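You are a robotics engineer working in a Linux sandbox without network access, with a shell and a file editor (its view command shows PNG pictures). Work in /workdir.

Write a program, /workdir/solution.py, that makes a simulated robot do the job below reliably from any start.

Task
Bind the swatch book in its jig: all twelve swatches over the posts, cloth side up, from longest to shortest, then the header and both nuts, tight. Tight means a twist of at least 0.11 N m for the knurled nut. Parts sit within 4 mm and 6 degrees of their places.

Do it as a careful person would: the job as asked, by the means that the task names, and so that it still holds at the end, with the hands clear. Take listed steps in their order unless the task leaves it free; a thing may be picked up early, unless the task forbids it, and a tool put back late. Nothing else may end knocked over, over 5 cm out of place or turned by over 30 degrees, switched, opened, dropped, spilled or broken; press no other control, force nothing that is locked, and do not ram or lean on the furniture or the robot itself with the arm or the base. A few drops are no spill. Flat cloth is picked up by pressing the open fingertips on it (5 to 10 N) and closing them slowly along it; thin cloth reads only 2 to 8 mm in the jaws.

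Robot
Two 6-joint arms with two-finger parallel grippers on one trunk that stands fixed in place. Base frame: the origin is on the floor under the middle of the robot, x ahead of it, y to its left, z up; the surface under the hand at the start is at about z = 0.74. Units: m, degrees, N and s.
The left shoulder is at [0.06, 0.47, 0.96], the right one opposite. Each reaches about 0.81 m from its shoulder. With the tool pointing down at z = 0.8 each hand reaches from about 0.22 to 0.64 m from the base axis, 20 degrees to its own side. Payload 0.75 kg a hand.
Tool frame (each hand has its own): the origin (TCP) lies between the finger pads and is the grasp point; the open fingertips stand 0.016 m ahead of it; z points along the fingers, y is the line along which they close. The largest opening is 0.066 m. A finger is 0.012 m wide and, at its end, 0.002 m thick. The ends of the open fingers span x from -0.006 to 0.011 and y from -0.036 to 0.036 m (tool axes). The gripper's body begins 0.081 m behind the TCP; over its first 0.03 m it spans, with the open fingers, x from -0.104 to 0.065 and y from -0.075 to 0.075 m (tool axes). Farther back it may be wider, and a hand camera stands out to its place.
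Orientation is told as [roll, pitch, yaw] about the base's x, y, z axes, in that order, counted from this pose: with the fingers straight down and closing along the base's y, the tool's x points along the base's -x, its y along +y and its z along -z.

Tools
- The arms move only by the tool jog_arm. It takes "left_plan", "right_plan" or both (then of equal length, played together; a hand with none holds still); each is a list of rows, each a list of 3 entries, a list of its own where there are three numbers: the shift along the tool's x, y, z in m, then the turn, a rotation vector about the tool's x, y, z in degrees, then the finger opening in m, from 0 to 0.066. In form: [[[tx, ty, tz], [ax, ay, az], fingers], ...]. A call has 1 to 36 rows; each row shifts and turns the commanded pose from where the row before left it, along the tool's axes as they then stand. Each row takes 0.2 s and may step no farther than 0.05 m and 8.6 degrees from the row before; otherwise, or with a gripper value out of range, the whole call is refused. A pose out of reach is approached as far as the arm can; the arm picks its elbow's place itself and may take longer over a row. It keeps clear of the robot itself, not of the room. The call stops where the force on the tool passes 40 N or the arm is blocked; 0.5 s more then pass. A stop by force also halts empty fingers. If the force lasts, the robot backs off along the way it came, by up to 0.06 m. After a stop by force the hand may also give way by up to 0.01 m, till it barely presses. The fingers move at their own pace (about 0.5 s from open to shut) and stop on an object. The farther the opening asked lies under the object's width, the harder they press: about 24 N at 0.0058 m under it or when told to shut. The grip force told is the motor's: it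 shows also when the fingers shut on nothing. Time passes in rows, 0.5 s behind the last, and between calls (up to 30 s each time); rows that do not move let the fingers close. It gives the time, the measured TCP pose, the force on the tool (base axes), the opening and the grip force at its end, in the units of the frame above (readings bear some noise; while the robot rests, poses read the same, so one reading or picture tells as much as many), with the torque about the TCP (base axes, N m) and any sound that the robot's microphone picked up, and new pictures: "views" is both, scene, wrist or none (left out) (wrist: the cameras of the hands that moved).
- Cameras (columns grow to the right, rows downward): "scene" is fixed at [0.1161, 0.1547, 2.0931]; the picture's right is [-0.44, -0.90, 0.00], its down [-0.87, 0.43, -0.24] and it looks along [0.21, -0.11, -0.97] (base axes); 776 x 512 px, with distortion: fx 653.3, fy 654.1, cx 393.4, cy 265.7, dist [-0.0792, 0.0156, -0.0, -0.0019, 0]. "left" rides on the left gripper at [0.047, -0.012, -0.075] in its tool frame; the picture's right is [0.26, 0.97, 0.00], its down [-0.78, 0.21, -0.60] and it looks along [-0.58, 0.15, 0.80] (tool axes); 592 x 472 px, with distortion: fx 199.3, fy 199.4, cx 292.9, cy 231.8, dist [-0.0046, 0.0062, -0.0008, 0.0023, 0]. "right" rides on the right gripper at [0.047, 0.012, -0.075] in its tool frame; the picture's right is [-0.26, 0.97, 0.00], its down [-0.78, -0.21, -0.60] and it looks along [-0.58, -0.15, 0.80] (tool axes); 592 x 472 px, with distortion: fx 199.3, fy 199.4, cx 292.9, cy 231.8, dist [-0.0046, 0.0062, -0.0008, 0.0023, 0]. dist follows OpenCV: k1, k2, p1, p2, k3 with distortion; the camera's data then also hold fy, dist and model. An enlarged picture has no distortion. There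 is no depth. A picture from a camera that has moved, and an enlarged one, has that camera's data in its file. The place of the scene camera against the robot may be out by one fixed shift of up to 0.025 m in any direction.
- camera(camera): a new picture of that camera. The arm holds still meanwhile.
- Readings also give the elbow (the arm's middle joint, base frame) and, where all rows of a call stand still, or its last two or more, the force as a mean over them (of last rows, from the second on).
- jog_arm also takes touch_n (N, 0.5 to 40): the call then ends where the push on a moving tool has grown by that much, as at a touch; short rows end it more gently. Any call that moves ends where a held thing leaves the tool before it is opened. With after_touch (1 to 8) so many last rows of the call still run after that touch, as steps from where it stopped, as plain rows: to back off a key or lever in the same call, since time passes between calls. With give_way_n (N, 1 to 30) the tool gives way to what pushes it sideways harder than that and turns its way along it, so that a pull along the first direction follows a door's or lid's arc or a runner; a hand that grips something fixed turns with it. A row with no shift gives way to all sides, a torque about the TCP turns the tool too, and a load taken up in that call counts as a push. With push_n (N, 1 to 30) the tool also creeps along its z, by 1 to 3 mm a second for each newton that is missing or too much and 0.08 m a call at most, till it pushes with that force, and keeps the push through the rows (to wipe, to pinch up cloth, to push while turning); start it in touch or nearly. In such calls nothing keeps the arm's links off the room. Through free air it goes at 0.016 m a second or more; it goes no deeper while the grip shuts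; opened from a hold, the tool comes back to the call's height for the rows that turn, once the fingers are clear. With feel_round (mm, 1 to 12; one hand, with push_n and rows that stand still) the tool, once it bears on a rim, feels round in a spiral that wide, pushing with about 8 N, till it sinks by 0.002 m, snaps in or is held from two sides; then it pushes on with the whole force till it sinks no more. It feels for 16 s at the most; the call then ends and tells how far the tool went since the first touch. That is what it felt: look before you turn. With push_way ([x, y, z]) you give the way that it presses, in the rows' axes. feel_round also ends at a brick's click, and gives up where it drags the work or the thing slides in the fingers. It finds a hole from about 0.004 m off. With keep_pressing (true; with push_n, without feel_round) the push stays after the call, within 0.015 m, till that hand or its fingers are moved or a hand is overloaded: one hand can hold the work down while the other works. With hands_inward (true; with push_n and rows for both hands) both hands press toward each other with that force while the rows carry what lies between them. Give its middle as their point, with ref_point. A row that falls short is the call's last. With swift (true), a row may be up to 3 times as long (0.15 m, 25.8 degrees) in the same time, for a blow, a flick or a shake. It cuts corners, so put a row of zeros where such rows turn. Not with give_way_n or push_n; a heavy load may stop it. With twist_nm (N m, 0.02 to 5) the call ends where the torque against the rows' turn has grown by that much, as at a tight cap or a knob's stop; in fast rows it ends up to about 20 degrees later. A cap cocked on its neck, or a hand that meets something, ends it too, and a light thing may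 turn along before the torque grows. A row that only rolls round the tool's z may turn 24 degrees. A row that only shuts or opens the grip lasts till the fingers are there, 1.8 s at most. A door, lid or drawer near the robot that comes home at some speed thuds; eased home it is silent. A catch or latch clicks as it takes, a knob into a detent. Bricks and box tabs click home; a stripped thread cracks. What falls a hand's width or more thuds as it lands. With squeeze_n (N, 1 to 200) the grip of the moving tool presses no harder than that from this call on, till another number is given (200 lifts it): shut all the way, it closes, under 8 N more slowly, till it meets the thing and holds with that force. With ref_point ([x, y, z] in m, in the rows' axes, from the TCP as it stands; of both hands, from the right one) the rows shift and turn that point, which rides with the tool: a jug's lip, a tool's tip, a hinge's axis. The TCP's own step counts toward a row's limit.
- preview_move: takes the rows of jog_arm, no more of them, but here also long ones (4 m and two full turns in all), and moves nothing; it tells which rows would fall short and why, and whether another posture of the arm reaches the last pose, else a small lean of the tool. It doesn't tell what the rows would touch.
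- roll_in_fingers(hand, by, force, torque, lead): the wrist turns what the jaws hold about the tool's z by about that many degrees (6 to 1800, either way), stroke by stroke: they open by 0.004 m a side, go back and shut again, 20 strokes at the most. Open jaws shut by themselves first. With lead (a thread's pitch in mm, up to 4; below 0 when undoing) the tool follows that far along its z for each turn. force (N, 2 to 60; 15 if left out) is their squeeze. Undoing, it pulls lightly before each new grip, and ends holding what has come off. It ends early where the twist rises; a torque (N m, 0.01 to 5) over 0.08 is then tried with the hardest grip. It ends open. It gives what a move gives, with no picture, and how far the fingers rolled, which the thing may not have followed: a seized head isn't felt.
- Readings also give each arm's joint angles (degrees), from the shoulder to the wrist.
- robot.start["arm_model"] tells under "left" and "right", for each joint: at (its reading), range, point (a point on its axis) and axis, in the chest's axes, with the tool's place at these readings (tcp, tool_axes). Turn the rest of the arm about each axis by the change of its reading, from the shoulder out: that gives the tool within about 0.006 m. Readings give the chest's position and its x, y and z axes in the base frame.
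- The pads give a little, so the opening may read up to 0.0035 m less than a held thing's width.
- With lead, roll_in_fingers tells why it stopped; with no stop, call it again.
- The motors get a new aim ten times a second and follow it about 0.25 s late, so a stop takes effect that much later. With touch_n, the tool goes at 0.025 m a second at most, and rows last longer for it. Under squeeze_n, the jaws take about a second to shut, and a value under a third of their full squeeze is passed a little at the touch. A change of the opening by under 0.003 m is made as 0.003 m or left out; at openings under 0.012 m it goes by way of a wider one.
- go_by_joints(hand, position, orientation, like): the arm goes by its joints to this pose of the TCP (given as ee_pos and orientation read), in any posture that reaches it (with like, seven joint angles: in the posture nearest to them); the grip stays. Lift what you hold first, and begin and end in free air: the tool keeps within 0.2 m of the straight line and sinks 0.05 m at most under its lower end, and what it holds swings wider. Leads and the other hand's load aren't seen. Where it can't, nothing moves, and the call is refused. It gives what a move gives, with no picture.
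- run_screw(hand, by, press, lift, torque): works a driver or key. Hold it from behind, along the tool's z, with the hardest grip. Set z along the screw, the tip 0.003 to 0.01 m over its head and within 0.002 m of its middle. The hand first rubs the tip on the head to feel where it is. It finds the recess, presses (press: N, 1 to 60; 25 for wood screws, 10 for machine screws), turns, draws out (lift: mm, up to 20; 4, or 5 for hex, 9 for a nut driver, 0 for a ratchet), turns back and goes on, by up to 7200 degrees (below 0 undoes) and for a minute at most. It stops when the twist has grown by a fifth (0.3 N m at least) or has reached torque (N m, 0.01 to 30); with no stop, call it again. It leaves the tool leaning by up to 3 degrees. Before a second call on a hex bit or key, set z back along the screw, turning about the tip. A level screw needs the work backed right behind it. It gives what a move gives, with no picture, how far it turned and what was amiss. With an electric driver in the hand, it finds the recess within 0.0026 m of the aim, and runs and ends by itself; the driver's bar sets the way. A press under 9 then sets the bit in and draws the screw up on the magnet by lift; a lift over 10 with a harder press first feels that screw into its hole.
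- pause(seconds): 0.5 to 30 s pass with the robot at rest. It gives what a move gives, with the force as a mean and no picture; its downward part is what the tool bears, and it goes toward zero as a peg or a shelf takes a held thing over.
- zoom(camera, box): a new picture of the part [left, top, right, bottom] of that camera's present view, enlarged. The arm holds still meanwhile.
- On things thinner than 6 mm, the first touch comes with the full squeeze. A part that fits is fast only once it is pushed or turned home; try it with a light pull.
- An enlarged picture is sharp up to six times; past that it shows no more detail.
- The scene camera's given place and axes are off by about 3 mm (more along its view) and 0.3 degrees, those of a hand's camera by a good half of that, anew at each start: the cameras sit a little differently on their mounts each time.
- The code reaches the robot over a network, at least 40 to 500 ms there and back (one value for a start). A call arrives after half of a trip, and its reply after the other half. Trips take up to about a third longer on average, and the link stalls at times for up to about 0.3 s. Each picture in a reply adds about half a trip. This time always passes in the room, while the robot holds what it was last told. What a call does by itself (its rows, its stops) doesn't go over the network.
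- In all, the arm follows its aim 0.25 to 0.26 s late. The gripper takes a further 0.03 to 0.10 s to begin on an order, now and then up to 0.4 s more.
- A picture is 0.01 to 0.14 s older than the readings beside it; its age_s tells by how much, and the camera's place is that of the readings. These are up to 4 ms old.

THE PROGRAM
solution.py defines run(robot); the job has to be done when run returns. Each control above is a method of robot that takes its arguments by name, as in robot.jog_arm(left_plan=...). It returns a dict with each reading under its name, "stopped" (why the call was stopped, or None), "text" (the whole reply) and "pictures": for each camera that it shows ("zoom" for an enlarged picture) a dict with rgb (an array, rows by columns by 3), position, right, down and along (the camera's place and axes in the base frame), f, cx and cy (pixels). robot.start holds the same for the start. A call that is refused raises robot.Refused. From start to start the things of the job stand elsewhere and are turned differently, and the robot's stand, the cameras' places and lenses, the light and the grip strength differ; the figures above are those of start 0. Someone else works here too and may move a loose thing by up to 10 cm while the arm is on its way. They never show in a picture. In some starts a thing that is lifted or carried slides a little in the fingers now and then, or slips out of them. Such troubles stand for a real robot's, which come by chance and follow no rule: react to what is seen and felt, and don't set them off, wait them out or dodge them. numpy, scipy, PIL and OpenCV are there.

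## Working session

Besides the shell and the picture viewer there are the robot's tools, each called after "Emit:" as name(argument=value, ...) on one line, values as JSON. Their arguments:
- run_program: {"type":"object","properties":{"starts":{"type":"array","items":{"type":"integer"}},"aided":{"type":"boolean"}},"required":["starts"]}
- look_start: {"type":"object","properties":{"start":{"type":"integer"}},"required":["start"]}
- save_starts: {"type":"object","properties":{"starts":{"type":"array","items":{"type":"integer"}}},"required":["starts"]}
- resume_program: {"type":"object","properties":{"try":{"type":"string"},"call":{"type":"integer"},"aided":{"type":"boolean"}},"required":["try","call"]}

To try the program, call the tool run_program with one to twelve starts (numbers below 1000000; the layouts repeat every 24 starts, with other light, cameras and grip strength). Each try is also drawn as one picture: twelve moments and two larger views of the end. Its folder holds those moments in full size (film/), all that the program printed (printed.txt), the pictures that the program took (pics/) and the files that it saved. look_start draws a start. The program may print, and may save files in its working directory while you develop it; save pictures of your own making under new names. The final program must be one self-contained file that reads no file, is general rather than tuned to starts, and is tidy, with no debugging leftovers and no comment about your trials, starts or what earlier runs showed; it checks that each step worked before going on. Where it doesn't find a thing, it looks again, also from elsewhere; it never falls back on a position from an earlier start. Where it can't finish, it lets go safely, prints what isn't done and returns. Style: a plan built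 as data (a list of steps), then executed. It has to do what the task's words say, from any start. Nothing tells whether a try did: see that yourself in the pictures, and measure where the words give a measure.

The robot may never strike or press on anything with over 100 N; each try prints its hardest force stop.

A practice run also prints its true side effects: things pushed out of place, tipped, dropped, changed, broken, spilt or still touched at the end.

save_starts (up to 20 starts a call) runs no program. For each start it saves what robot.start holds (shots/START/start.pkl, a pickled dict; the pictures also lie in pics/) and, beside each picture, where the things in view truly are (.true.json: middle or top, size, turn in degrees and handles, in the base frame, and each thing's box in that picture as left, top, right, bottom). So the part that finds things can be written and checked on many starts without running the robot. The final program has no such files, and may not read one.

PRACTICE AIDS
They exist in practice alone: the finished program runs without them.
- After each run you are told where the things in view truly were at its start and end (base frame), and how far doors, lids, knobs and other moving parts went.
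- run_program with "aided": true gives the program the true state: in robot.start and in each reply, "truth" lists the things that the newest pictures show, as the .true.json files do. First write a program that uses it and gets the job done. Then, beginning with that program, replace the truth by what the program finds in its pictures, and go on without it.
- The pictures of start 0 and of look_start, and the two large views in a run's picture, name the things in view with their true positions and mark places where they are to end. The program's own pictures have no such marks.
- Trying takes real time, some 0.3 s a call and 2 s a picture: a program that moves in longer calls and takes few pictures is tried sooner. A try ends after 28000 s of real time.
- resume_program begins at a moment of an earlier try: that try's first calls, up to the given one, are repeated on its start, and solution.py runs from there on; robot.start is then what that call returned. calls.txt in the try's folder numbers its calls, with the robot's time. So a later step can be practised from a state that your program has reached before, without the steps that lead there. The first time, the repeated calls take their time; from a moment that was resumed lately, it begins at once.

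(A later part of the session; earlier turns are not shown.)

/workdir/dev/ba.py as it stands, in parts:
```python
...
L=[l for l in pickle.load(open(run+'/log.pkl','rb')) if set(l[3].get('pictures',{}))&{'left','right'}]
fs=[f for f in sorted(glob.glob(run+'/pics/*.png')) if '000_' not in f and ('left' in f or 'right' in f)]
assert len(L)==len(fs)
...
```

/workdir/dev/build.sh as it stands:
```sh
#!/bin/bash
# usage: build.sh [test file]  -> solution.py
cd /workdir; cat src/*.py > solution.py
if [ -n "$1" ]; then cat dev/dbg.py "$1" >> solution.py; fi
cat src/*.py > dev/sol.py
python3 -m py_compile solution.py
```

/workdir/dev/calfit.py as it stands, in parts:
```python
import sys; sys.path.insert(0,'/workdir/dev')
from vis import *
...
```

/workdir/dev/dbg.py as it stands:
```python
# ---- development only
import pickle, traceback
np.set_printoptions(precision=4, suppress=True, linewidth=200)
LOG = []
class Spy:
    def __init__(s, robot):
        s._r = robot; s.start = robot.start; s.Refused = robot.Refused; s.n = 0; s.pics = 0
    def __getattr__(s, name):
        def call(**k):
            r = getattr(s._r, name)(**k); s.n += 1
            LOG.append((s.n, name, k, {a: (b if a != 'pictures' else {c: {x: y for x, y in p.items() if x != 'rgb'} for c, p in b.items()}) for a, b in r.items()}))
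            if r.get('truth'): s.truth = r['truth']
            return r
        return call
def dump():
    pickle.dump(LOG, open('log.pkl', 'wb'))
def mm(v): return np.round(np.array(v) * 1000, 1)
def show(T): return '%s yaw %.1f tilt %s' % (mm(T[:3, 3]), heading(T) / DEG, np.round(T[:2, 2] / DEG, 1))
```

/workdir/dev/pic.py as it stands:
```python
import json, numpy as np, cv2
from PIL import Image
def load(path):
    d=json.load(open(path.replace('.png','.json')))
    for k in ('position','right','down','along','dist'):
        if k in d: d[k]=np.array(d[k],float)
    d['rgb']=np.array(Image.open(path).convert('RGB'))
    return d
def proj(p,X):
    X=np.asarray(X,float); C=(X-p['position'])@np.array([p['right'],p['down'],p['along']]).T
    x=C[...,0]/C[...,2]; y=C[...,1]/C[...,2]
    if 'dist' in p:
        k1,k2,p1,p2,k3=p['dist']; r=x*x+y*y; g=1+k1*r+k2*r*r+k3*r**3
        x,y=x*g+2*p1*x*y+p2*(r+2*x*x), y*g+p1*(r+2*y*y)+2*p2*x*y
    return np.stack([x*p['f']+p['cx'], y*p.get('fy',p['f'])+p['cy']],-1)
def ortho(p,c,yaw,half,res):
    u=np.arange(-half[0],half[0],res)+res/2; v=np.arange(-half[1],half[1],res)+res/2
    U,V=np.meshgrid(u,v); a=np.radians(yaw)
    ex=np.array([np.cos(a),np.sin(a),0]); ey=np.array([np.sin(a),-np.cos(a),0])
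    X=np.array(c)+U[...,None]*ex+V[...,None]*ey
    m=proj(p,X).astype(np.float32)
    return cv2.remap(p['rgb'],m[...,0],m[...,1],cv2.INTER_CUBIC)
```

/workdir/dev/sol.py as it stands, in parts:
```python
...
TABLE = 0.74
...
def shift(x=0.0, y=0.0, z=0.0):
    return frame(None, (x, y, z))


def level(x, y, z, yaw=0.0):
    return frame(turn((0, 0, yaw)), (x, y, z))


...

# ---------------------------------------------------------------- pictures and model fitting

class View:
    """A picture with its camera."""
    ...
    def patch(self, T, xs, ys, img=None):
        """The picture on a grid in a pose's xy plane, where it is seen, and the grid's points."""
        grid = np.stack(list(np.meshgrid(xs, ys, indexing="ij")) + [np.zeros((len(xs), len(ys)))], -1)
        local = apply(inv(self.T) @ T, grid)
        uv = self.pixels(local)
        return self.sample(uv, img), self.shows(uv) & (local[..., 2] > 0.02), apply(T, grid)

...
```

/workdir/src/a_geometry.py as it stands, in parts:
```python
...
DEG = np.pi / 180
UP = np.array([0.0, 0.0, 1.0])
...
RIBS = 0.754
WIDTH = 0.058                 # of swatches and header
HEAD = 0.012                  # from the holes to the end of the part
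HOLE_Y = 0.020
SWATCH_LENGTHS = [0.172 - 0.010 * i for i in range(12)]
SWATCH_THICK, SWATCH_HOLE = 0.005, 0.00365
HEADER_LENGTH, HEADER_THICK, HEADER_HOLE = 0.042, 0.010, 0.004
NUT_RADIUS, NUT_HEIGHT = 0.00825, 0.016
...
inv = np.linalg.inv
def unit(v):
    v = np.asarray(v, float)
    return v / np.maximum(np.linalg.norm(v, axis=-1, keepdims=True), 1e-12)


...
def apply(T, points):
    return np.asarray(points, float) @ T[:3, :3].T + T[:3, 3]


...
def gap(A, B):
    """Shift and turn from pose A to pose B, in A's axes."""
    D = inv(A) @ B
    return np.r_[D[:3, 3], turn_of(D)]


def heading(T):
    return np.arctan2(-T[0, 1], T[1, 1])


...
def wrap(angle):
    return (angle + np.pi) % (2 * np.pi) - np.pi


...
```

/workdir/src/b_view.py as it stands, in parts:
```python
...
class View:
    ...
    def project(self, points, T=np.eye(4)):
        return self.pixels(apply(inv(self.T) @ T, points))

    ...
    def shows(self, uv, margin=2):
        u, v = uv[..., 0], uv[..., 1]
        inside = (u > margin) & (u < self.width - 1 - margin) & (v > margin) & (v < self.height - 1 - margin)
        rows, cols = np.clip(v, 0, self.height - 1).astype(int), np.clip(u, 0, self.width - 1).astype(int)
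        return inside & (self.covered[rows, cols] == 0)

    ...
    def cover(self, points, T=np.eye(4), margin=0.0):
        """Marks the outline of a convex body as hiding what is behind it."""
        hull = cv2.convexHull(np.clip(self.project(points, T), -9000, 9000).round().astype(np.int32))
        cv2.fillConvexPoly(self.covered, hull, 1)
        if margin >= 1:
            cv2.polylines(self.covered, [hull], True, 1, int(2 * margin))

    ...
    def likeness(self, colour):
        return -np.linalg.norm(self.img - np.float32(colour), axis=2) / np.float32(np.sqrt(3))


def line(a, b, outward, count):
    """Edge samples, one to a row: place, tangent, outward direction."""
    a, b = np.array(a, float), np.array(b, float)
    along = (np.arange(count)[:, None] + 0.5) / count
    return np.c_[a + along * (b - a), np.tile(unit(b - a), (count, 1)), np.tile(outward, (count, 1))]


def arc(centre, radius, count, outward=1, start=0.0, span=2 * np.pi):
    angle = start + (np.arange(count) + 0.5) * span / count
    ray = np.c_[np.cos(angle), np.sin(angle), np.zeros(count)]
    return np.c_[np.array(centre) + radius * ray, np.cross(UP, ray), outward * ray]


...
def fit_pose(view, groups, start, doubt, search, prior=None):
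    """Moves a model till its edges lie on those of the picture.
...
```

View /tmp/m.png

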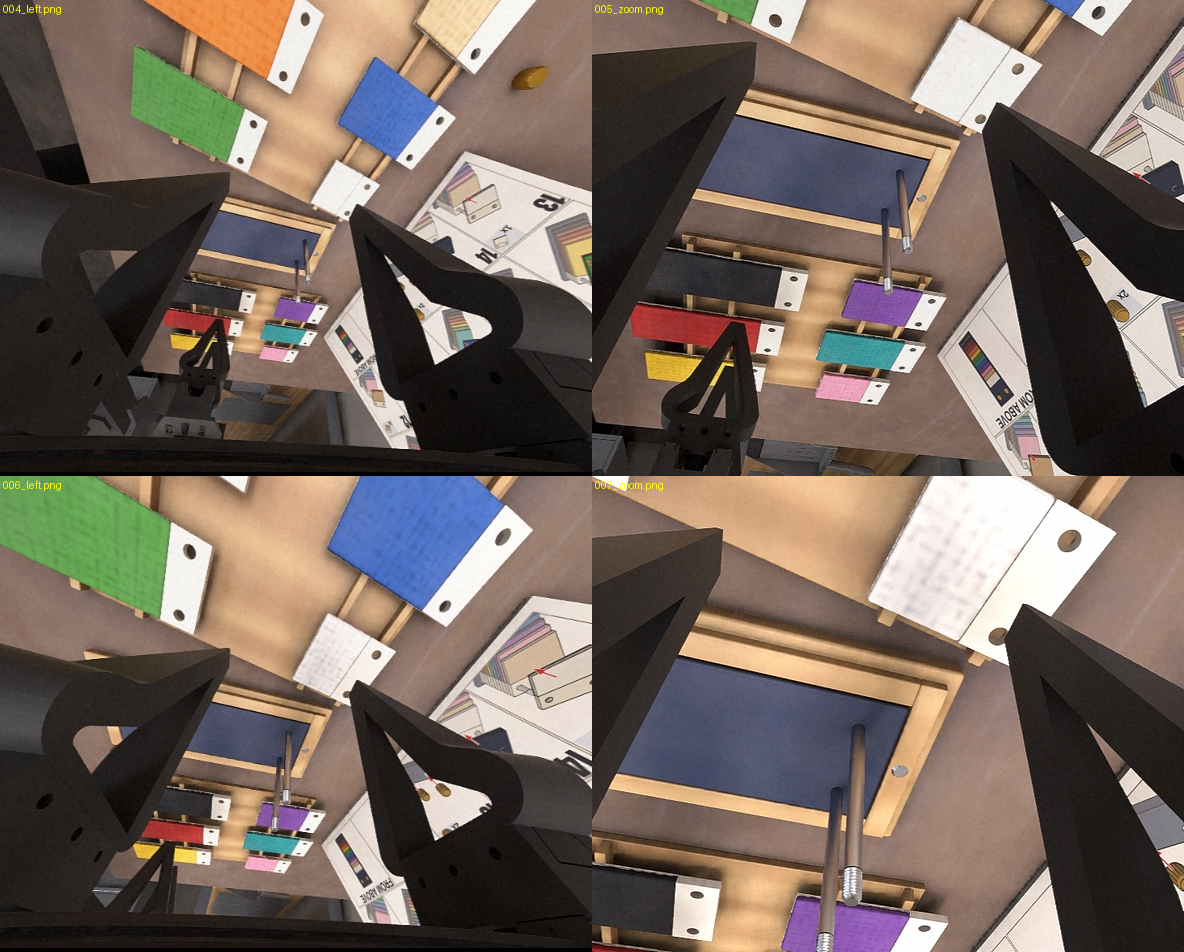

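```bash
cd /workdir; cat > dev/replay.py <<'E'
import sys, glob, json, pickle
sys.path.insert(0,'/workdir/dev')
from pic import load
from sol import *
np.set_printoptions(precision=2, suppress=True, linewidth=200)
class Fake:
    """replays the pictures of a run in order"""
    def __init__(s, run, first=1):
        s.fs=[f for f in sorted(glob.glob(run+'/pics/*.png')) if int(f.split('/')[-1].split('_')[0])>=first]; s.fs.sort(key=lambda f:int(f.split('/')[-1].split('_')[0]))
    def camera(s,camera): return {'pictures':{camera:load(s.fs.pop(0))}}
    def zoom(s,camera,box): return {'pictures':{'zoom':load(s.fs.pop(0))}}
def truth(s):
    return json.load(open(f'/workdir/shots/{s%24}/pics/000_scene.true.json'))['things']
def true_pose(t):
    T=level(*t['centre'][:2],t['foot_top_z'][1],np.radians(t['yaw']+90))
    return T if 'nut' in t['name'] else T@shift(t['size'][1]/2-.012)
SURVEYS=sorted(glob.glob('/workdir/runs/01[01]_start*'))
def num(run): return int(run.split('start')[1].split('/')[0])
def save(img,name='/tmp/m.png',scale=1):
    img=np.clip(img,0,255).astype(np.uint8)
    if scale!=1: img=cv2.resize(img,None,fx=scale,fy=scale,interpolation=cv2.INTER_AREA if scale<1 else cv2.INTER_CUBIC)
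    cv2.imwrite(name,img[...,::-1] if img.ndim==3 else img)
def grid(ims,cols):
    h=max(i.shape[0] for i in ims); w=max(i.shape[1] for i in ims)
    out=np.zeros((h*((len(ims)+cols-1)//cols),w*cols,3),np.float32)
    for k,i in enumerate(ims):
        if i.ndim==2: i=np.repeat(i[...,None],3,2)
        out[k//cols*h:k//cols*h+i.shape[0],k%cols*w:k%cols*w+i.shape[1]]=i
    return out
E
cat > /tmp/t1.py <<'E'
import sys; sys.path.insert(0,'/workdir/dev')
from replay import *
ims=[]
for run in SURVEYS:
    r=Fake(run); whole=View(r.camera('scene')['pictures']['scene'])
    xs=np.arange(.12,.95,.001); ys=np.arange(-.5,.65,.001)
    img,seen,_=whole.patch(level(0,0,TABLE),xs,ys); base=img.copy(); g=[]
    for k in range(6):
        t=View(r.zoom('scene',0)['pictures']['zoom']); v,s,_=t.patch(level(0,0,TABLE),xs,ys)
        g.append(np.median(v[s&seen].sum(1)/(base[s&seen].sum(1)+1))); img[s]=v[s]
    print(num(run),whole.T[:3,3],whole.focal,np.array(g),t.focal)
    ims.append(cv2.resize(img[::-1,::-1],None,fx=.42,fy=.42,interpolation=cv2.INTER_AREA))
save(grid(ims,4))
E
python3 /tmp/t1.py
```

```text
17 [ 0.34 -0.54  1.47] [565.9 566.6] [1.13 1.17 1.15 1.03 0.9  0.98] [1933.4 1933.4]
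4 [0.02 0.36 2.05] [653.3 654.1] [1.03 1.02 1.01 0.98 0.99 1.  ] [1361.4 1361.4]
10 [0.22 0.45 2.05] [630.8 631.6] [1.12 1.06 1.02 1.03 1.03 1.03] [1183.5 1183.5]
20 [ 0.07 -0.36  1.59] [582.2 582.9] [0.94 0.96 0.97 0.96 0.97 0.97] [1568.2 1568.2]
25 [-0.02  0.39  2.04] [653.3 654.1] [1.08 1.03 1.   1.   1.   0.99] [1354.2 1354.2]
3 [ 0.28 -0.16  1.74] [530.5 531.2] [1.01 1.01 1.   1.01 0.87 0.82] [1234.1 1234.1]
32 [ 0.15 -0.07  2.11] [653.3 654.1] [0.97 0.97 0.96 0.98 0.97 0.96] [1982.7 1982.7]
38 [0.28 0.01 1.75] [537.5 538.2] [0.99 0.99 0.99 0.99 0.94 1.  ] [1349.5 1349.5]
42 [0.1  0.05 2.1 ] [653.3 654.1] [1.   0.99 0.99 1.01 1.01 1.  ] [1534.9 1534.9]
9 [ 0.33 -0.11  1.76] [649.4 650.3] [1.   1.05 1.04 1.03 1.04 1.04] [1420.4 1420.4]
```

View /tmp/m.png

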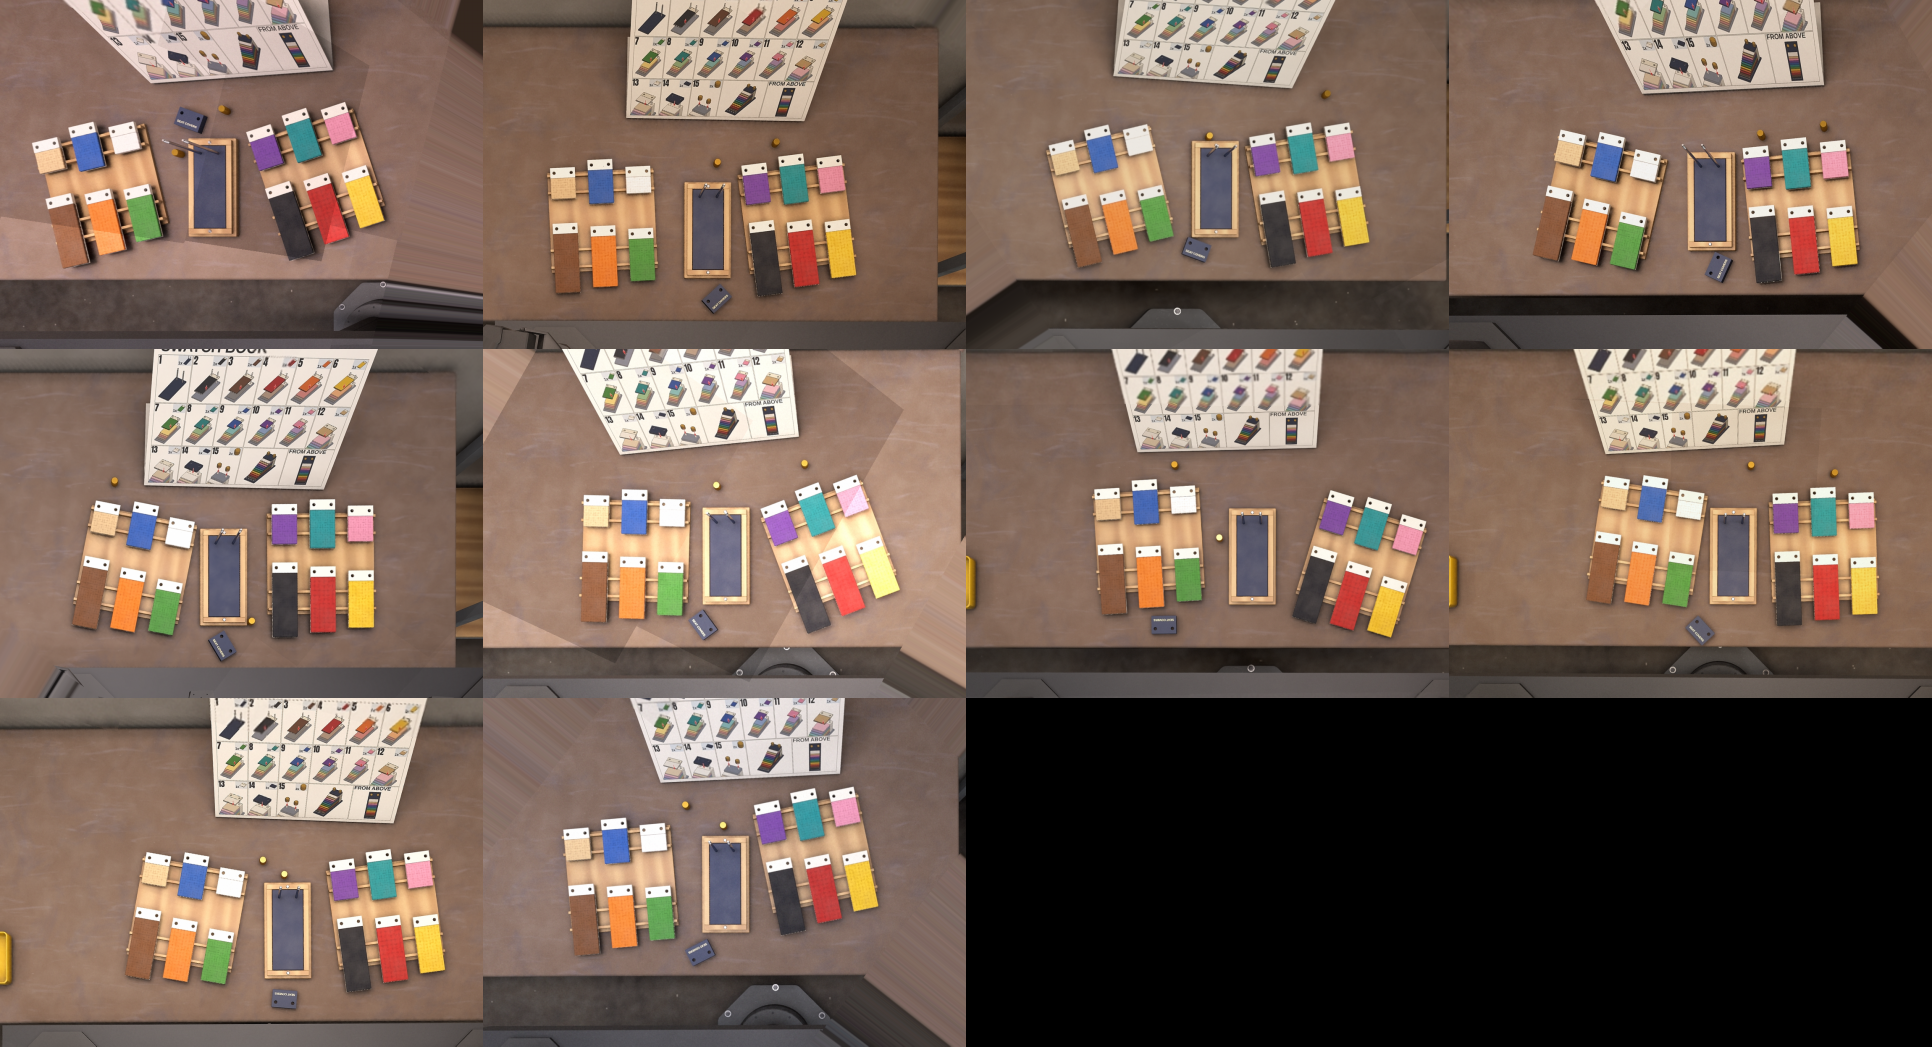

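```bash
cd /workdir; cat > /tmp/t1.py <<'E'
import sys; sys.path.insert(0,'/workdir/dev')
from replay import *
ims=[]
for run in SURVEYS:
    r=Fake(run); whole=View(r.camera('scene')['pictures']['scene'])
    tiles=[View(r.zoom('scene',0)['pictures']['zoom']) for k in range(6)]
    xs=np.arange(.12,.95,.001); ys=np.arange(-.5,.65,.001)
    img,seen,_=whole.patch(level(0,0,.755),xs,ys); base=img.copy()
    for t in tiles:
        v,s,_=t.patch(level(0,0,.755),xs,ys)
        img[s]=v[s]*np.median(base[s&seen]/(v[s&seen]+1),axis=0)
    tab=np.median(img[130:650,150:1000].reshape(-1,3),0)
    img*=np.float32([135,115,105])/tab
    row=[]
    for t in truth(num(run)):
        if 'nut' in t['name'] or 'header' in t['name']:
            i,j=int((t['centre'][0]-.12)*1000),int((t['centre'][1]+.5)*1000)
            row.append(cv2.resize(img[i-48:i+48,j-48:j+48][::-1,::-1],None,fx=2,fy=2,interpolation=cv2.INTER_CUBIC))
    print(num(run),tab); ims+=row
save(grid(ims,9))
E
python3 /tmp/t1.py
```

```text
17 [140.41 108.91  97.44]
4 [125.51  95.18  77.24]
10 [128.92 103.7   88.18]
20 [140.92 111.78  95.46]
25 [136.51 110.17  96.84]
3 [192.59 157.35 137.86]
32 [136.95 109.12  94.75]
38 [143.16 111.98  91.2 ]
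42 [148.99 119.   101.84]
9 [127.   105.    96.91]
```

View /tmp/m.png

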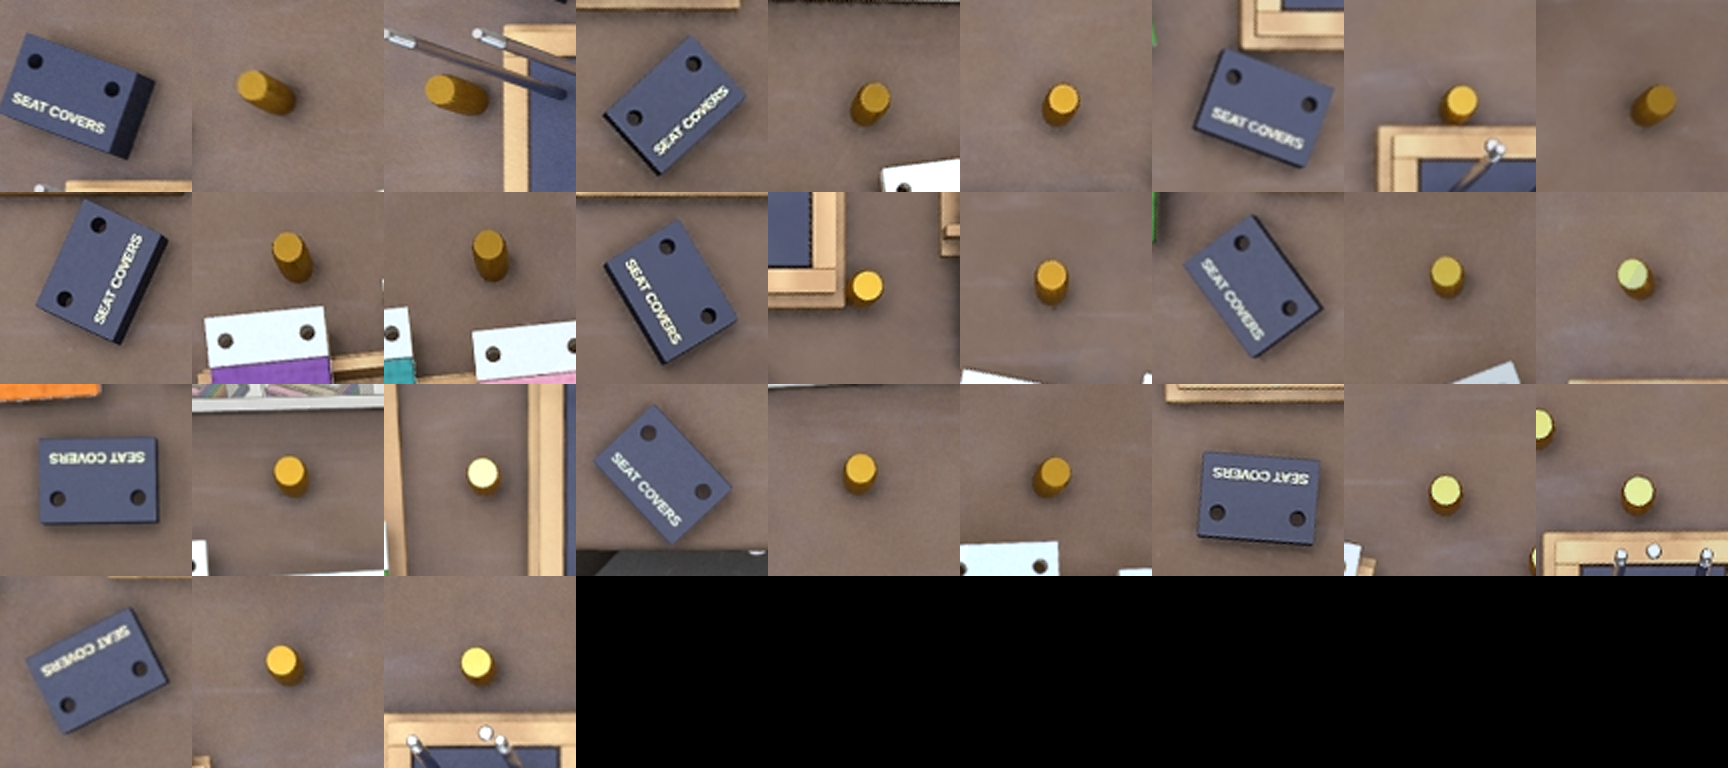

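```bash
cd /workdir; cat > /tmp/t2.py <<'E'
import sys; sys.path.insert(0,'/workdir/dev')
from replay import *
run='/workdir/runs/007_start6'
D=pickle.load(open(run+'/ba.pkl','rb'))
fs=[f for f in sorted(glob.glob(run+'/pics/*.png')) if '000_' not in f and ('left' in f or 'right' in f)]
print(len(fs))
back=np.array([.452,.07,.752])
c=[]
for f,d in zip(fs,D):
    v=View(load(f)); v.T=d['true']; uv=v.project(back[None]+[[.075,0,0],[-.09,0,0],[.075,0,.08]])
    if v.shows(uv,20).all() and d['n']>=3: c.append((np.linalg.norm(v.T[:3,3]-back),f,v))
c.sort(key=lambda x:x[0]); print([(round(a,3),f[-14:]) for a,f,v in c])
ims=[]
for a,f,v in c[:20:4]:
    im,s,_=v.patch(level(.452,.07,.752),np.arange(-.13,.16,.0005),np.arange(-.07,.07,.0005)); ims.append(im[::-1,::-1])
save(grid(ims,5))
E
python3 /tmp/t2.py
```

```text
78
[(np.float64(0.308), '/103_right.png'), (np.float64(0.341), 's/019_left.png'), (np.float64(0.347), '/116_right.png'), (np.float64(0.349), 's/009_left.png'), (np.float64(0.355), '/102_right.png'), (np.float64(0.367), '/117_right.png'), (np.float64(0.367), '/090_right.png'), (np.float64(0.375), 's/033_left.png'), (np.float64(0.384), '/115_right.png'), (np.float64(0.385), '/111_right.png'), (np.float64(0.387), 's/006_left.png'), (np.float64(0.394), '/091_right.png'), (np.float64(0.397), '/113_right.png'), (np.float64(0.398), '/121_right.png'), (np.float64(0.4), 's/022_left.png'), (np.float64(0.413), '/096_right.png'), (np.float64(0.419), '/101_right.png'), (np.float64(0.424), '/109_right.png'), (np.float64(0.425), '/095_right.png'), (np.float64(0.425), 's/027_left.png'), (np.float64(0.439), 's/003_left.png'), (np.float64(0.479), 's/021_left.png'), (np.float64(0.481), '/092_right.png'), (np.float64(0.484), 's/026_left.png')]
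```

View /tmp/m.png

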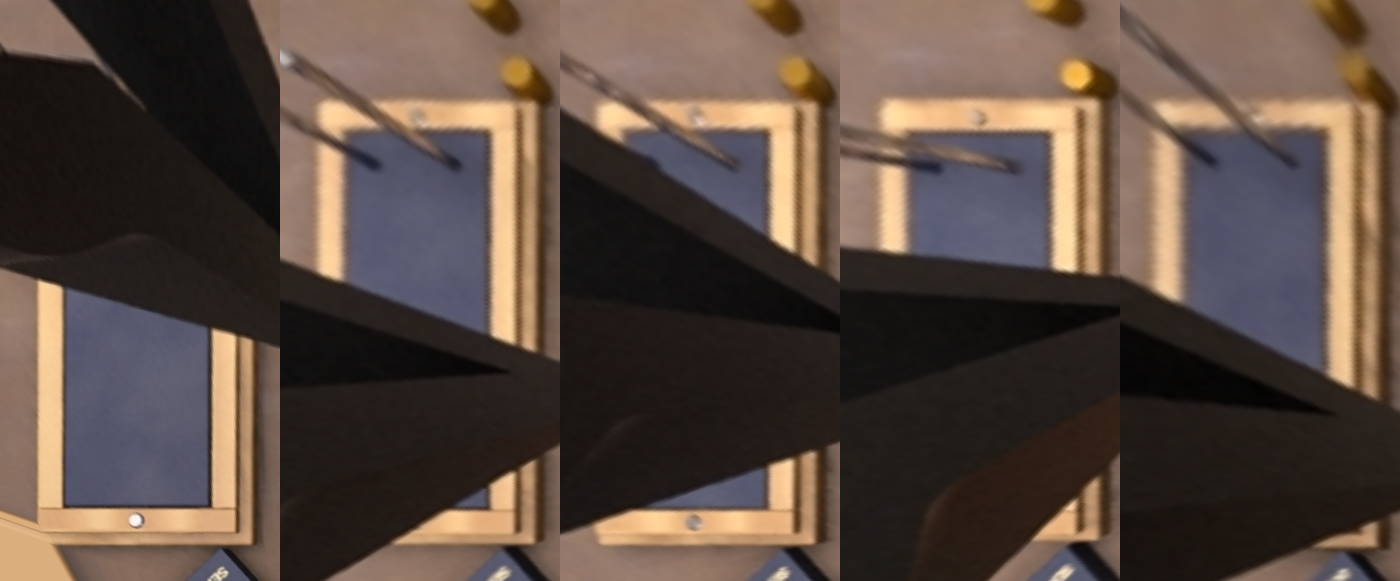

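```bash
cd /workdir; cat > src/d_parts.py <<'E'
# ---------------------------------------------------------------- the parts and how they look

@dataclass(eq=False)
class Part:
    kind: str                 # "swatch", "header" or "nut"
    name: str
    length: float
    thick: float
    T: np.ndarray = None      # where it was last seen, None if that is not known
    placed: bool = False

    def corners(self, grow=0.0):
        if self.kind == "nut":
            outline = arc((0, 0, 0), NUT_RADIUS + grow, 12)[:, :2]
        else:
            outline = [(x, y) for x in (HEAD + grow, HEAD - self.length - grow) for y in (-WIDTH / 2 - grow, WIDTH / 2 + grow)]
        return np.array([(x, y, z) for x, y in outline for z in (0, -self.thick)])

    def middle(self):
        return np.array([0 if self.kind == "nut" else HEAD - self.length / 2, 0, 0])


def box_outline(eye, front, back, half, drop, sides="fblr", spacing=0.003):
    """Edges of a flat box; those that face the eye are taken lower by drop."""
    edges = []
    for name, a, b, outward in (("f", (front, -half), (front, half), (1, 0, 0)), ("b", (back, -half), (back, half), (-1, 0, 0)),
                                ("l", (back, half), (front, half), (0, 1, 0)), ("r", (back, -half), (front, -half), (0, -1, 0))):
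        if name in sides:
            a, b = np.r_[a, 0], np.r_[b, 0]
            lower, inset = UP * drop * (np.dot(eye - a, outward) > 0), 0.002 * unit(b - a)
            count = int(np.clip(np.linalg.norm(b - a) / spacing, 6, 30))
            edges.append(line(a + inset - lower, b - inset - lower, outward, count))
    return np.vstack(edges)


def hole_rims(radius):
    return np.vstack([arc((0, y, 0), radius, 12, outward=-1) for y in (-HOLE_Y, HOLE_Y)])


def eye_in(view, T):
    return apply(inv(T), view.T[:3, 3])


def cloth_colour(view, T):
    return view.colour(T, np.linspace(-0.044, -0.018, 9), np.linspace(-0.022, 0.022, 15))


def swatch_edges(view, part, T):
    white, cloth = view.img.min(2), cloth_colour(view, T)
    cloth = white if cloth is None else view.likeness(cloth)
    tail = HEAD - part.length

    def groups(pose):
        eye = eye_in(view, pose)
        return [(hole_rims(SWATCH_HOLE), white, 0.0001),
                (box_outline(eye, HEAD, -HEAD, WIDTH / 2, 0, "flr"), white, 0.0001),
                (box_outline(eye, -HEAD, tail, WIDTH / 2, 0, "lr"), cloth, 0.0003),
                (box_outline(eye, -HEAD, tail, WIDTH / 2, 0, "b"), cloth, 0.001)]
    return groups


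def blueness(img):
    return 150 * (img[..., 2] - img[..., 0]) / (img[..., 2] + img[..., 0] + 20)


def header_edges(view, part, T):
    colour = view.colour(T, np.linspace(-0.008, 0.009, 7), np.linspace(-0.013, 0.013, 9))
    like = view.img if colour is None else view.likeness(colour)

    def groups(pose):
        return [(hole_rims(HEADER_HOLE), like, 0.0001),
                (box_outline(eye_in(view, pose), HEAD, HEAD - part.length, WIDTH / 2, 0), like, 0.0001)]
    return groups


def cylinder_sides(eye, centre, radius, top, bottom, count):
    """The two lines along which an upright cylinder turns away from the eye."""
    to_eye = eye[:2] - centre
    middle, half = np.arctan2(to_eye[1], to_eye[0]), np.arccos(min(radius / np.linalg.norm(to_eye), 1))
    rays = [np.array([np.cos(middle + s * half), np.sin(middle + s * half), 0]) for s in (-1, 1)]
    return np.vstack([line(np.r_[centre, top] + radius * r, np.r_[centre, bottom] + radius * r, r, count) for r in rays]), middle, half


def nut_edges(view, part, T):
    def groups(pose):
        sides, middle, half = cylinder_sides(eye_in(view, pose), np.zeros(2), NUT_RADIUS, -0.001, -NUT_HEIGHT + 0.001, 8)
        return [(arc((0, 0, 0), NUT_RADIUS, 24), view.img, 0.0002), (sides, view.img, 0.0002),
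                (arc((0, 0, -NUT_HEIGHT), NUT_RADIUS, 10, start=middle - half, span=2 * half), view.img, 0.0003)]
    return groups


def fit_part(view, part, start, doubt, search, prior=None):
    edges = {"swatch": swatch_edges, "header": header_edges, "nut": nut_edges}[part.kind]
    return fit_pose(view, edges(view, part, start), start, doubt, search, prior)


def convincing(fit, least=0.6):
    """Whether the first two groups of edges, which tell what the thing is, were both found."""
    return bool(np.all(fit.seen[:2] > 0.35) and np.all(fit.support[:2] > least))


# ---------------------------------------------------------------- searching a level plane in a picture

CELL = 0.001


def span(middle, half):
    return np.arange(middle - half, middle + half, CELL)


def peaks(score, least, apart, most=400):
    score = np.float32(score)
    found = np.argwhere((score == cv2.dilate(score, np.ones((2 * apart + 1,) * 2))) & (score > least))
    return found[np.argsort(-score[tuple(found.T)])][:most]


def find_heads(view, z, xs, ys):
    """Poses of white heads with two holes; which way each points is left open."""
    white, seen, points = view.patch(shift(z=z), xs, ys, view.img.min(2))
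    white = cv2.GaussianBlur(white, (0, 0), 0.8)
    ring = np.min([np.roll(white, (round(6.2 * np.cos(a)), round(6.2 * np.sin(a))), (0, 1)) for a in np.arange(8) * np.pi / 4], axis=0)
    holes = peaks(cv2.GaussianBlur((ring - white) / (ring + 20) * seen * (ring > 70), (0, 0), 0.8), 0.08, 3)
    places, levels = points[tuple(holes.T)], ring[tuple(holes.T)]
    heads = []
    for i, j in np.argwhere(np.triu(abs(np.linalg.norm(places[:, None] - places, axis=2) - 2 * HOLE_Y) < 0.006)):
        across = places[i] - places[j]
        T = level(*(places[i] + places[j]) / 2, np.arctan2(-across[0], across[1]))
        between, shown, _ = view.patch(T, np.linspace(-0.008, 0.008, 9), np.linspace(-0.012, 0.012, 13))
        if shown.mean() > 0.6 and np.percentile(between[shown].min(1), 3) > 0.8 * min(levels[i], levels[j]):
            heads.append(T)
    return heads


def cloth_length(view, T):
    """The length of a swatch with this head, from how far one colour runs on behind it."""
    colour = cloth_colour(view, T)
    xs = -np.arange(0.016, 0.19, CELL)
    values, seen, _ = view.patch(T, xs, np.linspace(-0.025, 0.025, 21))
    if colour is None:
        return 0.0
    like = (np.linalg.norm(values - colour, axis=2) < 10 + 0.08 * np.linalg.norm(colour)) & seen
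    return HEAD - xs[np.argmax(np.cumsum(like.mean(1) - 0.65))]


def find_swatches(view, z, xs, ys, depth_doubt):
    """Pose and length of each swatch that lies cloth side up."""
    found = []
    for head in find_heads(view, z, xs, ys):
        choices = []
        for T in (head, head @ level(0, 0, 0, np.pi)):
            trial = Part("swatch", "", max(cloth_length(view, T), SWATCH_LENGTHS[-1]), SWATCH_THICK)
            fit = fit_part(view, trial, T, [0.03, 0.03, depth_doubt, 0.003, 0.003, 0.1], 0.002)
            choices.append((fit.support[2] + 0.3 * fit.support[3], fit))
        sides, fit = max(choices, key=lambda c: c[0])
        if convincing(fit) and sides > 0.5 and all(np.linalg.norm(gap(fit.T, T)[:2]) > 0.02 for T, _ in found):
            found.append((fit.T, cloth_length(view, fit.T)))
    return found


def best_rectangle(score, points, length, width, yaws):
    """The pose (of its middle) of the rectangle that stands out most from a band around it."""
    reach = int(np.hypot(length, width) / 2 / CELL) + 8
    x, y = np.mgrid[-reach:reach + 1, -reach:reach + 1] * CELL
    best = (-np.inf, None)
    for yaw in yaws:
        out = np.maximum(abs(x * np.cos(yaw) + y * np.sin(yaw)) - length / 2, abs(y * np.cos(yaw) - x * np.sin(yaw)) - width / 2)
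        inside, band = out < 0, (out > 0) & (out < 0.006)
        match = cv2.filter2D(np.float32(score), -1, np.float32(inside / inside.sum() - band / band.sum()), borderType=cv2.BORDER_CONSTANT)
        at = np.unravel_index(np.argmax(match), match.shape)
        if match[at] > best[0]:
            best = (match[at], level(*points[at], yaw))
    return best


def navy(ratio):
    """How much a colour, given as its ratio to the table's, is that of the book's covers."""
    red, green, blue = np.moveaxis(ratio, -1, 0)
    tint = (blue - red) / (blue + red + 0.05)
    return np.clip((tint - 0.08) / 0.1, 0, 1) * (tint < 0.5) * (green > 0.25) * (green < 1.2) * (green < 0.9 * blue) * (green > red)


def find_header(view, part, table, z, xs, ys, depth_doubt):
    values, seen, points = view.patch(shift(z=z), xs, ys)
    match, T = best_rectangle(navy(values / table) * seen, points, part.length, WIDTH, np.arange(0, 180, 7.5) * DEG)
    if match < 0.35:
        return None

    def lettering(pose):
        return np.percentile(view.patch(pose, span(-0.018, 0.006), span(0, 0.013))[0][..., 0], 90)
    T = max((T @ level(0, 0, 0, yaw) @ shift(*-part.middle()) for yaw in (0, np.pi)), key=lettering)
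    fit = fit_part(view, part, T, [0.03, 0.03, depth_doubt, 0.003, 0.003, 0.1], 0.003)
    return fit.T if convincing(fit, 0.5) else None


def find_nuts(view, table, z, xs, ys, depth_doubt, most):
    values, seen, points = view.patch(shift(z=z), xs, ys)
    red, green, blue = np.moveaxis(values / table, -1, 0)
    brass = np.maximum(np.clip(((green - blue) / (green + blue + 0.05) - 0.12) / 0.15, 0, 1) * (red > 0.7 * green) * (green > 0.7),
                       np.clip((green - 1.55) / 0.2, 0, 1)) * seen
    radius = np.hypot(*np.mgrid[-15:16, -15:16]) * CELL
    top, ring = radius < NUT_RADIUS - CELL, (radius > NUT_RADIUS + CELL) & (radius < 0.015)
    score = cv2.filter2D(np.float32(brass), -1, np.float32(top / top.sum() - ring / ring.sum()))
    nuts, nut = [], Part("nut", "", 2 * NUT_RADIUS, NUT_HEIGHT)
    for at in peaks(score, 0.45, 8, most + 6):
        fit = fit_part(view, nut, level(*points[tuple(at)]), [0.03, 0.03, depth_doubt, 1e-4, 1e-4, 1e-4], 0.002)
        if fit.support[0] > 0.7:
            nuts.append(fit.T)
    return nuts[:most]


E
cat > /tmp/t3.py <<'E'
import sys,time; sys.path.insert(0,'/workdir/dev')
from replay import *
XS=np.arange(.12,.9,CELL); YS=np.arange(-.48,.64,CELL)
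def overhead(r):
    whole=View(r.camera('scene')['pictures']['scene'])
    base,seen,_=whole.patch(shift(z=RIBS),XS,YS); img=base*seen[...,None]
    for k in range(6):
        t=View(r.zoom('scene',0)['pictures']['zoom']); v,s,_=t.patch(shift(z=RIBS),XS,YS)
        img[s]=v[s]*np.median(base[s&seen]/(v[s&seen]+1),axis=0)
    x,y,z=whole.T[:3,3]
    return View(dict(rgb=img,f=(z-RIBS)/CELL,cx=(y-YS[0])/CELL,cy=(x-XS[0])/CELL,position=(x,y,z),right=(0,1,0),down=(1,0,0),along=-UP))
for run in SURVEYS:
    v=overhead(Fake(run)); t0=time.time(); tr=truth(num(run))
    f=find_swatches(v,.759,XS,YS,.05); f.sort(key=lambda a:-a[1])
    print(num(run),len(f),'%.1fs'%(time.time()-t0),'z',np.array([T[2,3]-.759 for T,l in f])*1000)
    print('   L',np.array([l for T,l in f])*1000)
    v.T[2,3]-=np.median([T[2,3]-.759 for T,l in f])
    f=find_swatches(v,.759,XS,YS,.0001); f.sort(key=lambda a:-a[1])
    P=[true_pose(t) for t in tr if t['name'].endswith('swatch')]
    d=np.array([min((np.r_[T[:2,3]-p[:2,3],wrap(heading(T)-heading(p))] for p in P),key=lambda e:np.hypot(*e[:2])) for T,l in f]); off=d[:,:2].mean(0)
    print('   off',off*1000,'sd',d[:,:2].std(0)*1000,'yaw',d[:,2].mean()/DEG,d[:,2].std()/DEG,'dL',np.array([l-L for (T,l),L in zip(f,SWATCH_LENGTHS)])*1000)
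    table=np.median(v.img[130:650,150:1000].reshape(-1,3),0)
    for (T,l) in f: v.cover(Part('swatch','',l,.005).corners(.002),T)
    vals,seen,pts=v.patch(shift(z=.753),XS,YS)
    m,B=best_rectangle(navy(vals/table)*seen,pts,.188,.072,np.arange(-12,13,3)*DEG)
    v.cover([[x,y,z] for x in(-.114,.114) for y in (-.056,.056) for z in (0,-.01)],B)
    H=find_header(v,Part('header','',.042,.01),table,.75,XS,YS,1e-4); N=find_nuts(v,table,.756,XS,YS,1e-4,4)
    th=true_pose([t for t in tr if 'header' in t['name']][0]); tn=[true_pose(t) for t in tr if 'nut' in t['name']]
    print('   back %.2f'%m,(B[:2,3]-off)*1000,heading(B)/DEG,'hdr',None if H is None else ((H[:2,3]-off-th[:2,3])*1000,round(wrap(heading(H)-heading(th))/DEG,1)),'nuts',[min((n[:2,3]-off-p[:2,3] for p in tn),key=np.linalg.norm)*1000 for n in N],'%.1fs'%(time.time()-t0))
E
dev/build.sh; python3 /tmp/t3.py
```

```text
17 12 4.1s z [ 8.37  7.55  6.72 10.9  10.4  10.21 12.18  9.79 13.46 14.96 17.78 14.65]
   L [172. 163. 153. 132. 122. 112. 102.  92.  92.  81.  71.  62.]
   off [-2.59  6.61] sd [0.9  2.37] yaw 0.5579717384341978 0.2026928518198354 dL [  0.   0.   0. -10. -10. -10. -10. -10.   0.   0.   0.   0.]
   back 0.92 [501.59 120.39] -0.0 hdr (array([1.35, 0.33]), np.float64(0.1)) nuts [] 10.7s
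4 12 10.0s z [ 7.95  6.85  2.26 -2.46  7.15  7.85 -6.05  7.57 11.92 14.26  4.1   8.23]
   L [169. 160. 150. 142. 130. 121. 112. 101.  90.  80.  71.  61.]
   off [-5.16 -2.49] sd [0.82 0.47] yaw -0.05053361090701123 0.3549560089938476 dL [-3. -2. -2. -2. -2. -1. -2. -1. -1. -1. -1. -1.]
   back 0.97 [402.16 119.49] -0.0 hdr (array([0.53, 0.48]), np.float64(-0.5)) nuts [array([281.11, -16.05])] 22.2s
10 11 6.5s z [26.57 17.77  7.67 14.57 12.42 14.18  2.1  17.18  7.38 13.09 18.42]
   L [170. 160. 151. 141. 131. 121. 111. 100.  91.  81.  61.]
   off [-7.38 -7.7 ] sd [0.67 0.35] yaw -0.5092330453815518 0.21444304364864059 dL [ -2.  -2.  -2.  -1.  -1.  -1.  -2.  -2.  -2.  -1. -11.]
   back 0.98 [502.38  69.7 ] -0.0 hdr (array([0.06, 0.85]), np.float64(-0.3)) nuts [] 15.0s
20 12 9.3s z [13.5  11.84 11.71  9.73 14.16  8.   13.   12.44 16.   16.07 16.8  20.26]
   L [172. 162. 152. 142. 132. 122. 112. 102.  91.  81.  71.  61.]
   off [ 8.42 -4.69] sd [1.24 1.77] yaw 0.04986409081384121 0.29708995547141465 dL [ 0. -1. -1.  0.  0. -1.  0. -1.  0.  0. -1.  0.]
   back 0.91 [451.58  20.69] -0.0 hdr (array([-2.14, -0.61]), np.float64(0.2)) nuts [array([121.58, 169.31])] 21.5s
25 12 13.4s z [21.8  13.46 12.07  7.25 15.32 13.6   9.62 10.68 27.39 16.6  18.1  20.84]
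   L [170. 161. 151. 142. 131. 121. 111. 101.  90.  81.  71.  61.]
   off [-2.56  1.41] sd [0.29 0.84] yaw -0.2982103076221913 0.30450784213767196 dL [-1. -1. -2. -1. -1. -1. -1. -1. -1. -1. -1. -1.]
   back 0.94 [402.56 120.59] -0.0 hdr (array([-1.23, -0.  ]), np.float64(-0.3)) nuts [] 23.9s
3 12 13.5s z [20.19  7.2  15.75 11.22 15.6   3.56 10.36  1.55  8.83 22.25 10.14 18.8 ]
   L [169. 161. 151. 141. 131. 122. 111. 102.  91.  80.  71.  61.]
   off [ 2.01 -4.19] sd [0.91 0.9 ] yaw 0.0907501151695939 0.5142079221518947 dL [-2. -1.  0. -1.  0. -1. -1. -1. -1. -1. -1.  0.]
   back 0.95 [451.99  71.19] -0.0 hdr (array([-1.75,  0.52]), np.float64(0.3)) nuts [array([263.25, 178.84])] 29.2s
32 12 8.0s z [17.43 18.68 13.53 16.65 17.57 17.82 10.5  16.29  8.67 16.07 13.67 14.45]
   L [174. 159. 150. 140. 130. 121. 111. 100.  91.  81.  71.  61.]
   off [-2.12 -3.29] sd [0.53 1.04] yaw -0.20550516983814193 0.2523141707129699 dL [ 3. -2. -2. -2. -2. -1. -2. -2. -2. -1. -1. -1.]
   back 0.99 [452.12 -29.71] -0.0 hdr (array([0.58, 0.06]), np.float64(-0.2)) nuts [] 18.0s
38 12 9.9s z [ 5.53 11.3   2.98  6.54  9.15  7.34 12.07  6.84  8.75  3.69  4.2   7.84]
   L [163. 160. 150. 141. 130. 121. 110. 101.  91.  81.  71.  61.]
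   off [1.73 3.34] sd [1.16 0.47] yaw 0.01034852519685582 0.29799404771220545 dL [-2. -2. -3. -1. -2. -1. -1. -1. -1. -1. -1. -1.]
   back 0.97 [452.27 -30.34] -0.0 hdr (array([0.21, 1.  ]), np.float64(0.1)) nuts [array([-317.26,  691.02])] 23.4s
42 12 8.1s z [13.18  8.76 16.39 16.55  2.44 12.42 10.2  12.15  8.73 15.44  7.28  9.28]
   L [169. 160. 149. 140. 131. 120. 110. 100.  90.  80.  71.  61.]
   off [-22.6 -15.1] sd [41.61 39.45] yaw -13.079597882985324 46.58898827332303 dL [ 4. -2. -3. -1. -2. -2. -2. -2. -2. -1. -1. -1.]
   back 0.96 [414.6 -18.9] -0.0 hdr None nuts [] 19.5s
9 12 6.7s z [ 7.9   8.79 10.2   9.99 13.76  5.59  6.82  5.5   8.25 18.14 15.67 16.59]
   L [172. 161. 151. 141. 130. 122. 111. 101.  91.  80.  71.  61.]
   off [ 1.33 -0.95] sd [0.98 0.95] yaw -0.14957037840161372 0.22382849531367724 dL [-1. -1. -1. -1. -1. -1. -1. -1. -1. -1. -1.  0.]
   back 0.97 [501.67  69.95] -0.0 hdr (array([-1.23, -0.23]), np.float64(-0.1)) nuts [array([195.73,  30.06])] 15.3s
```

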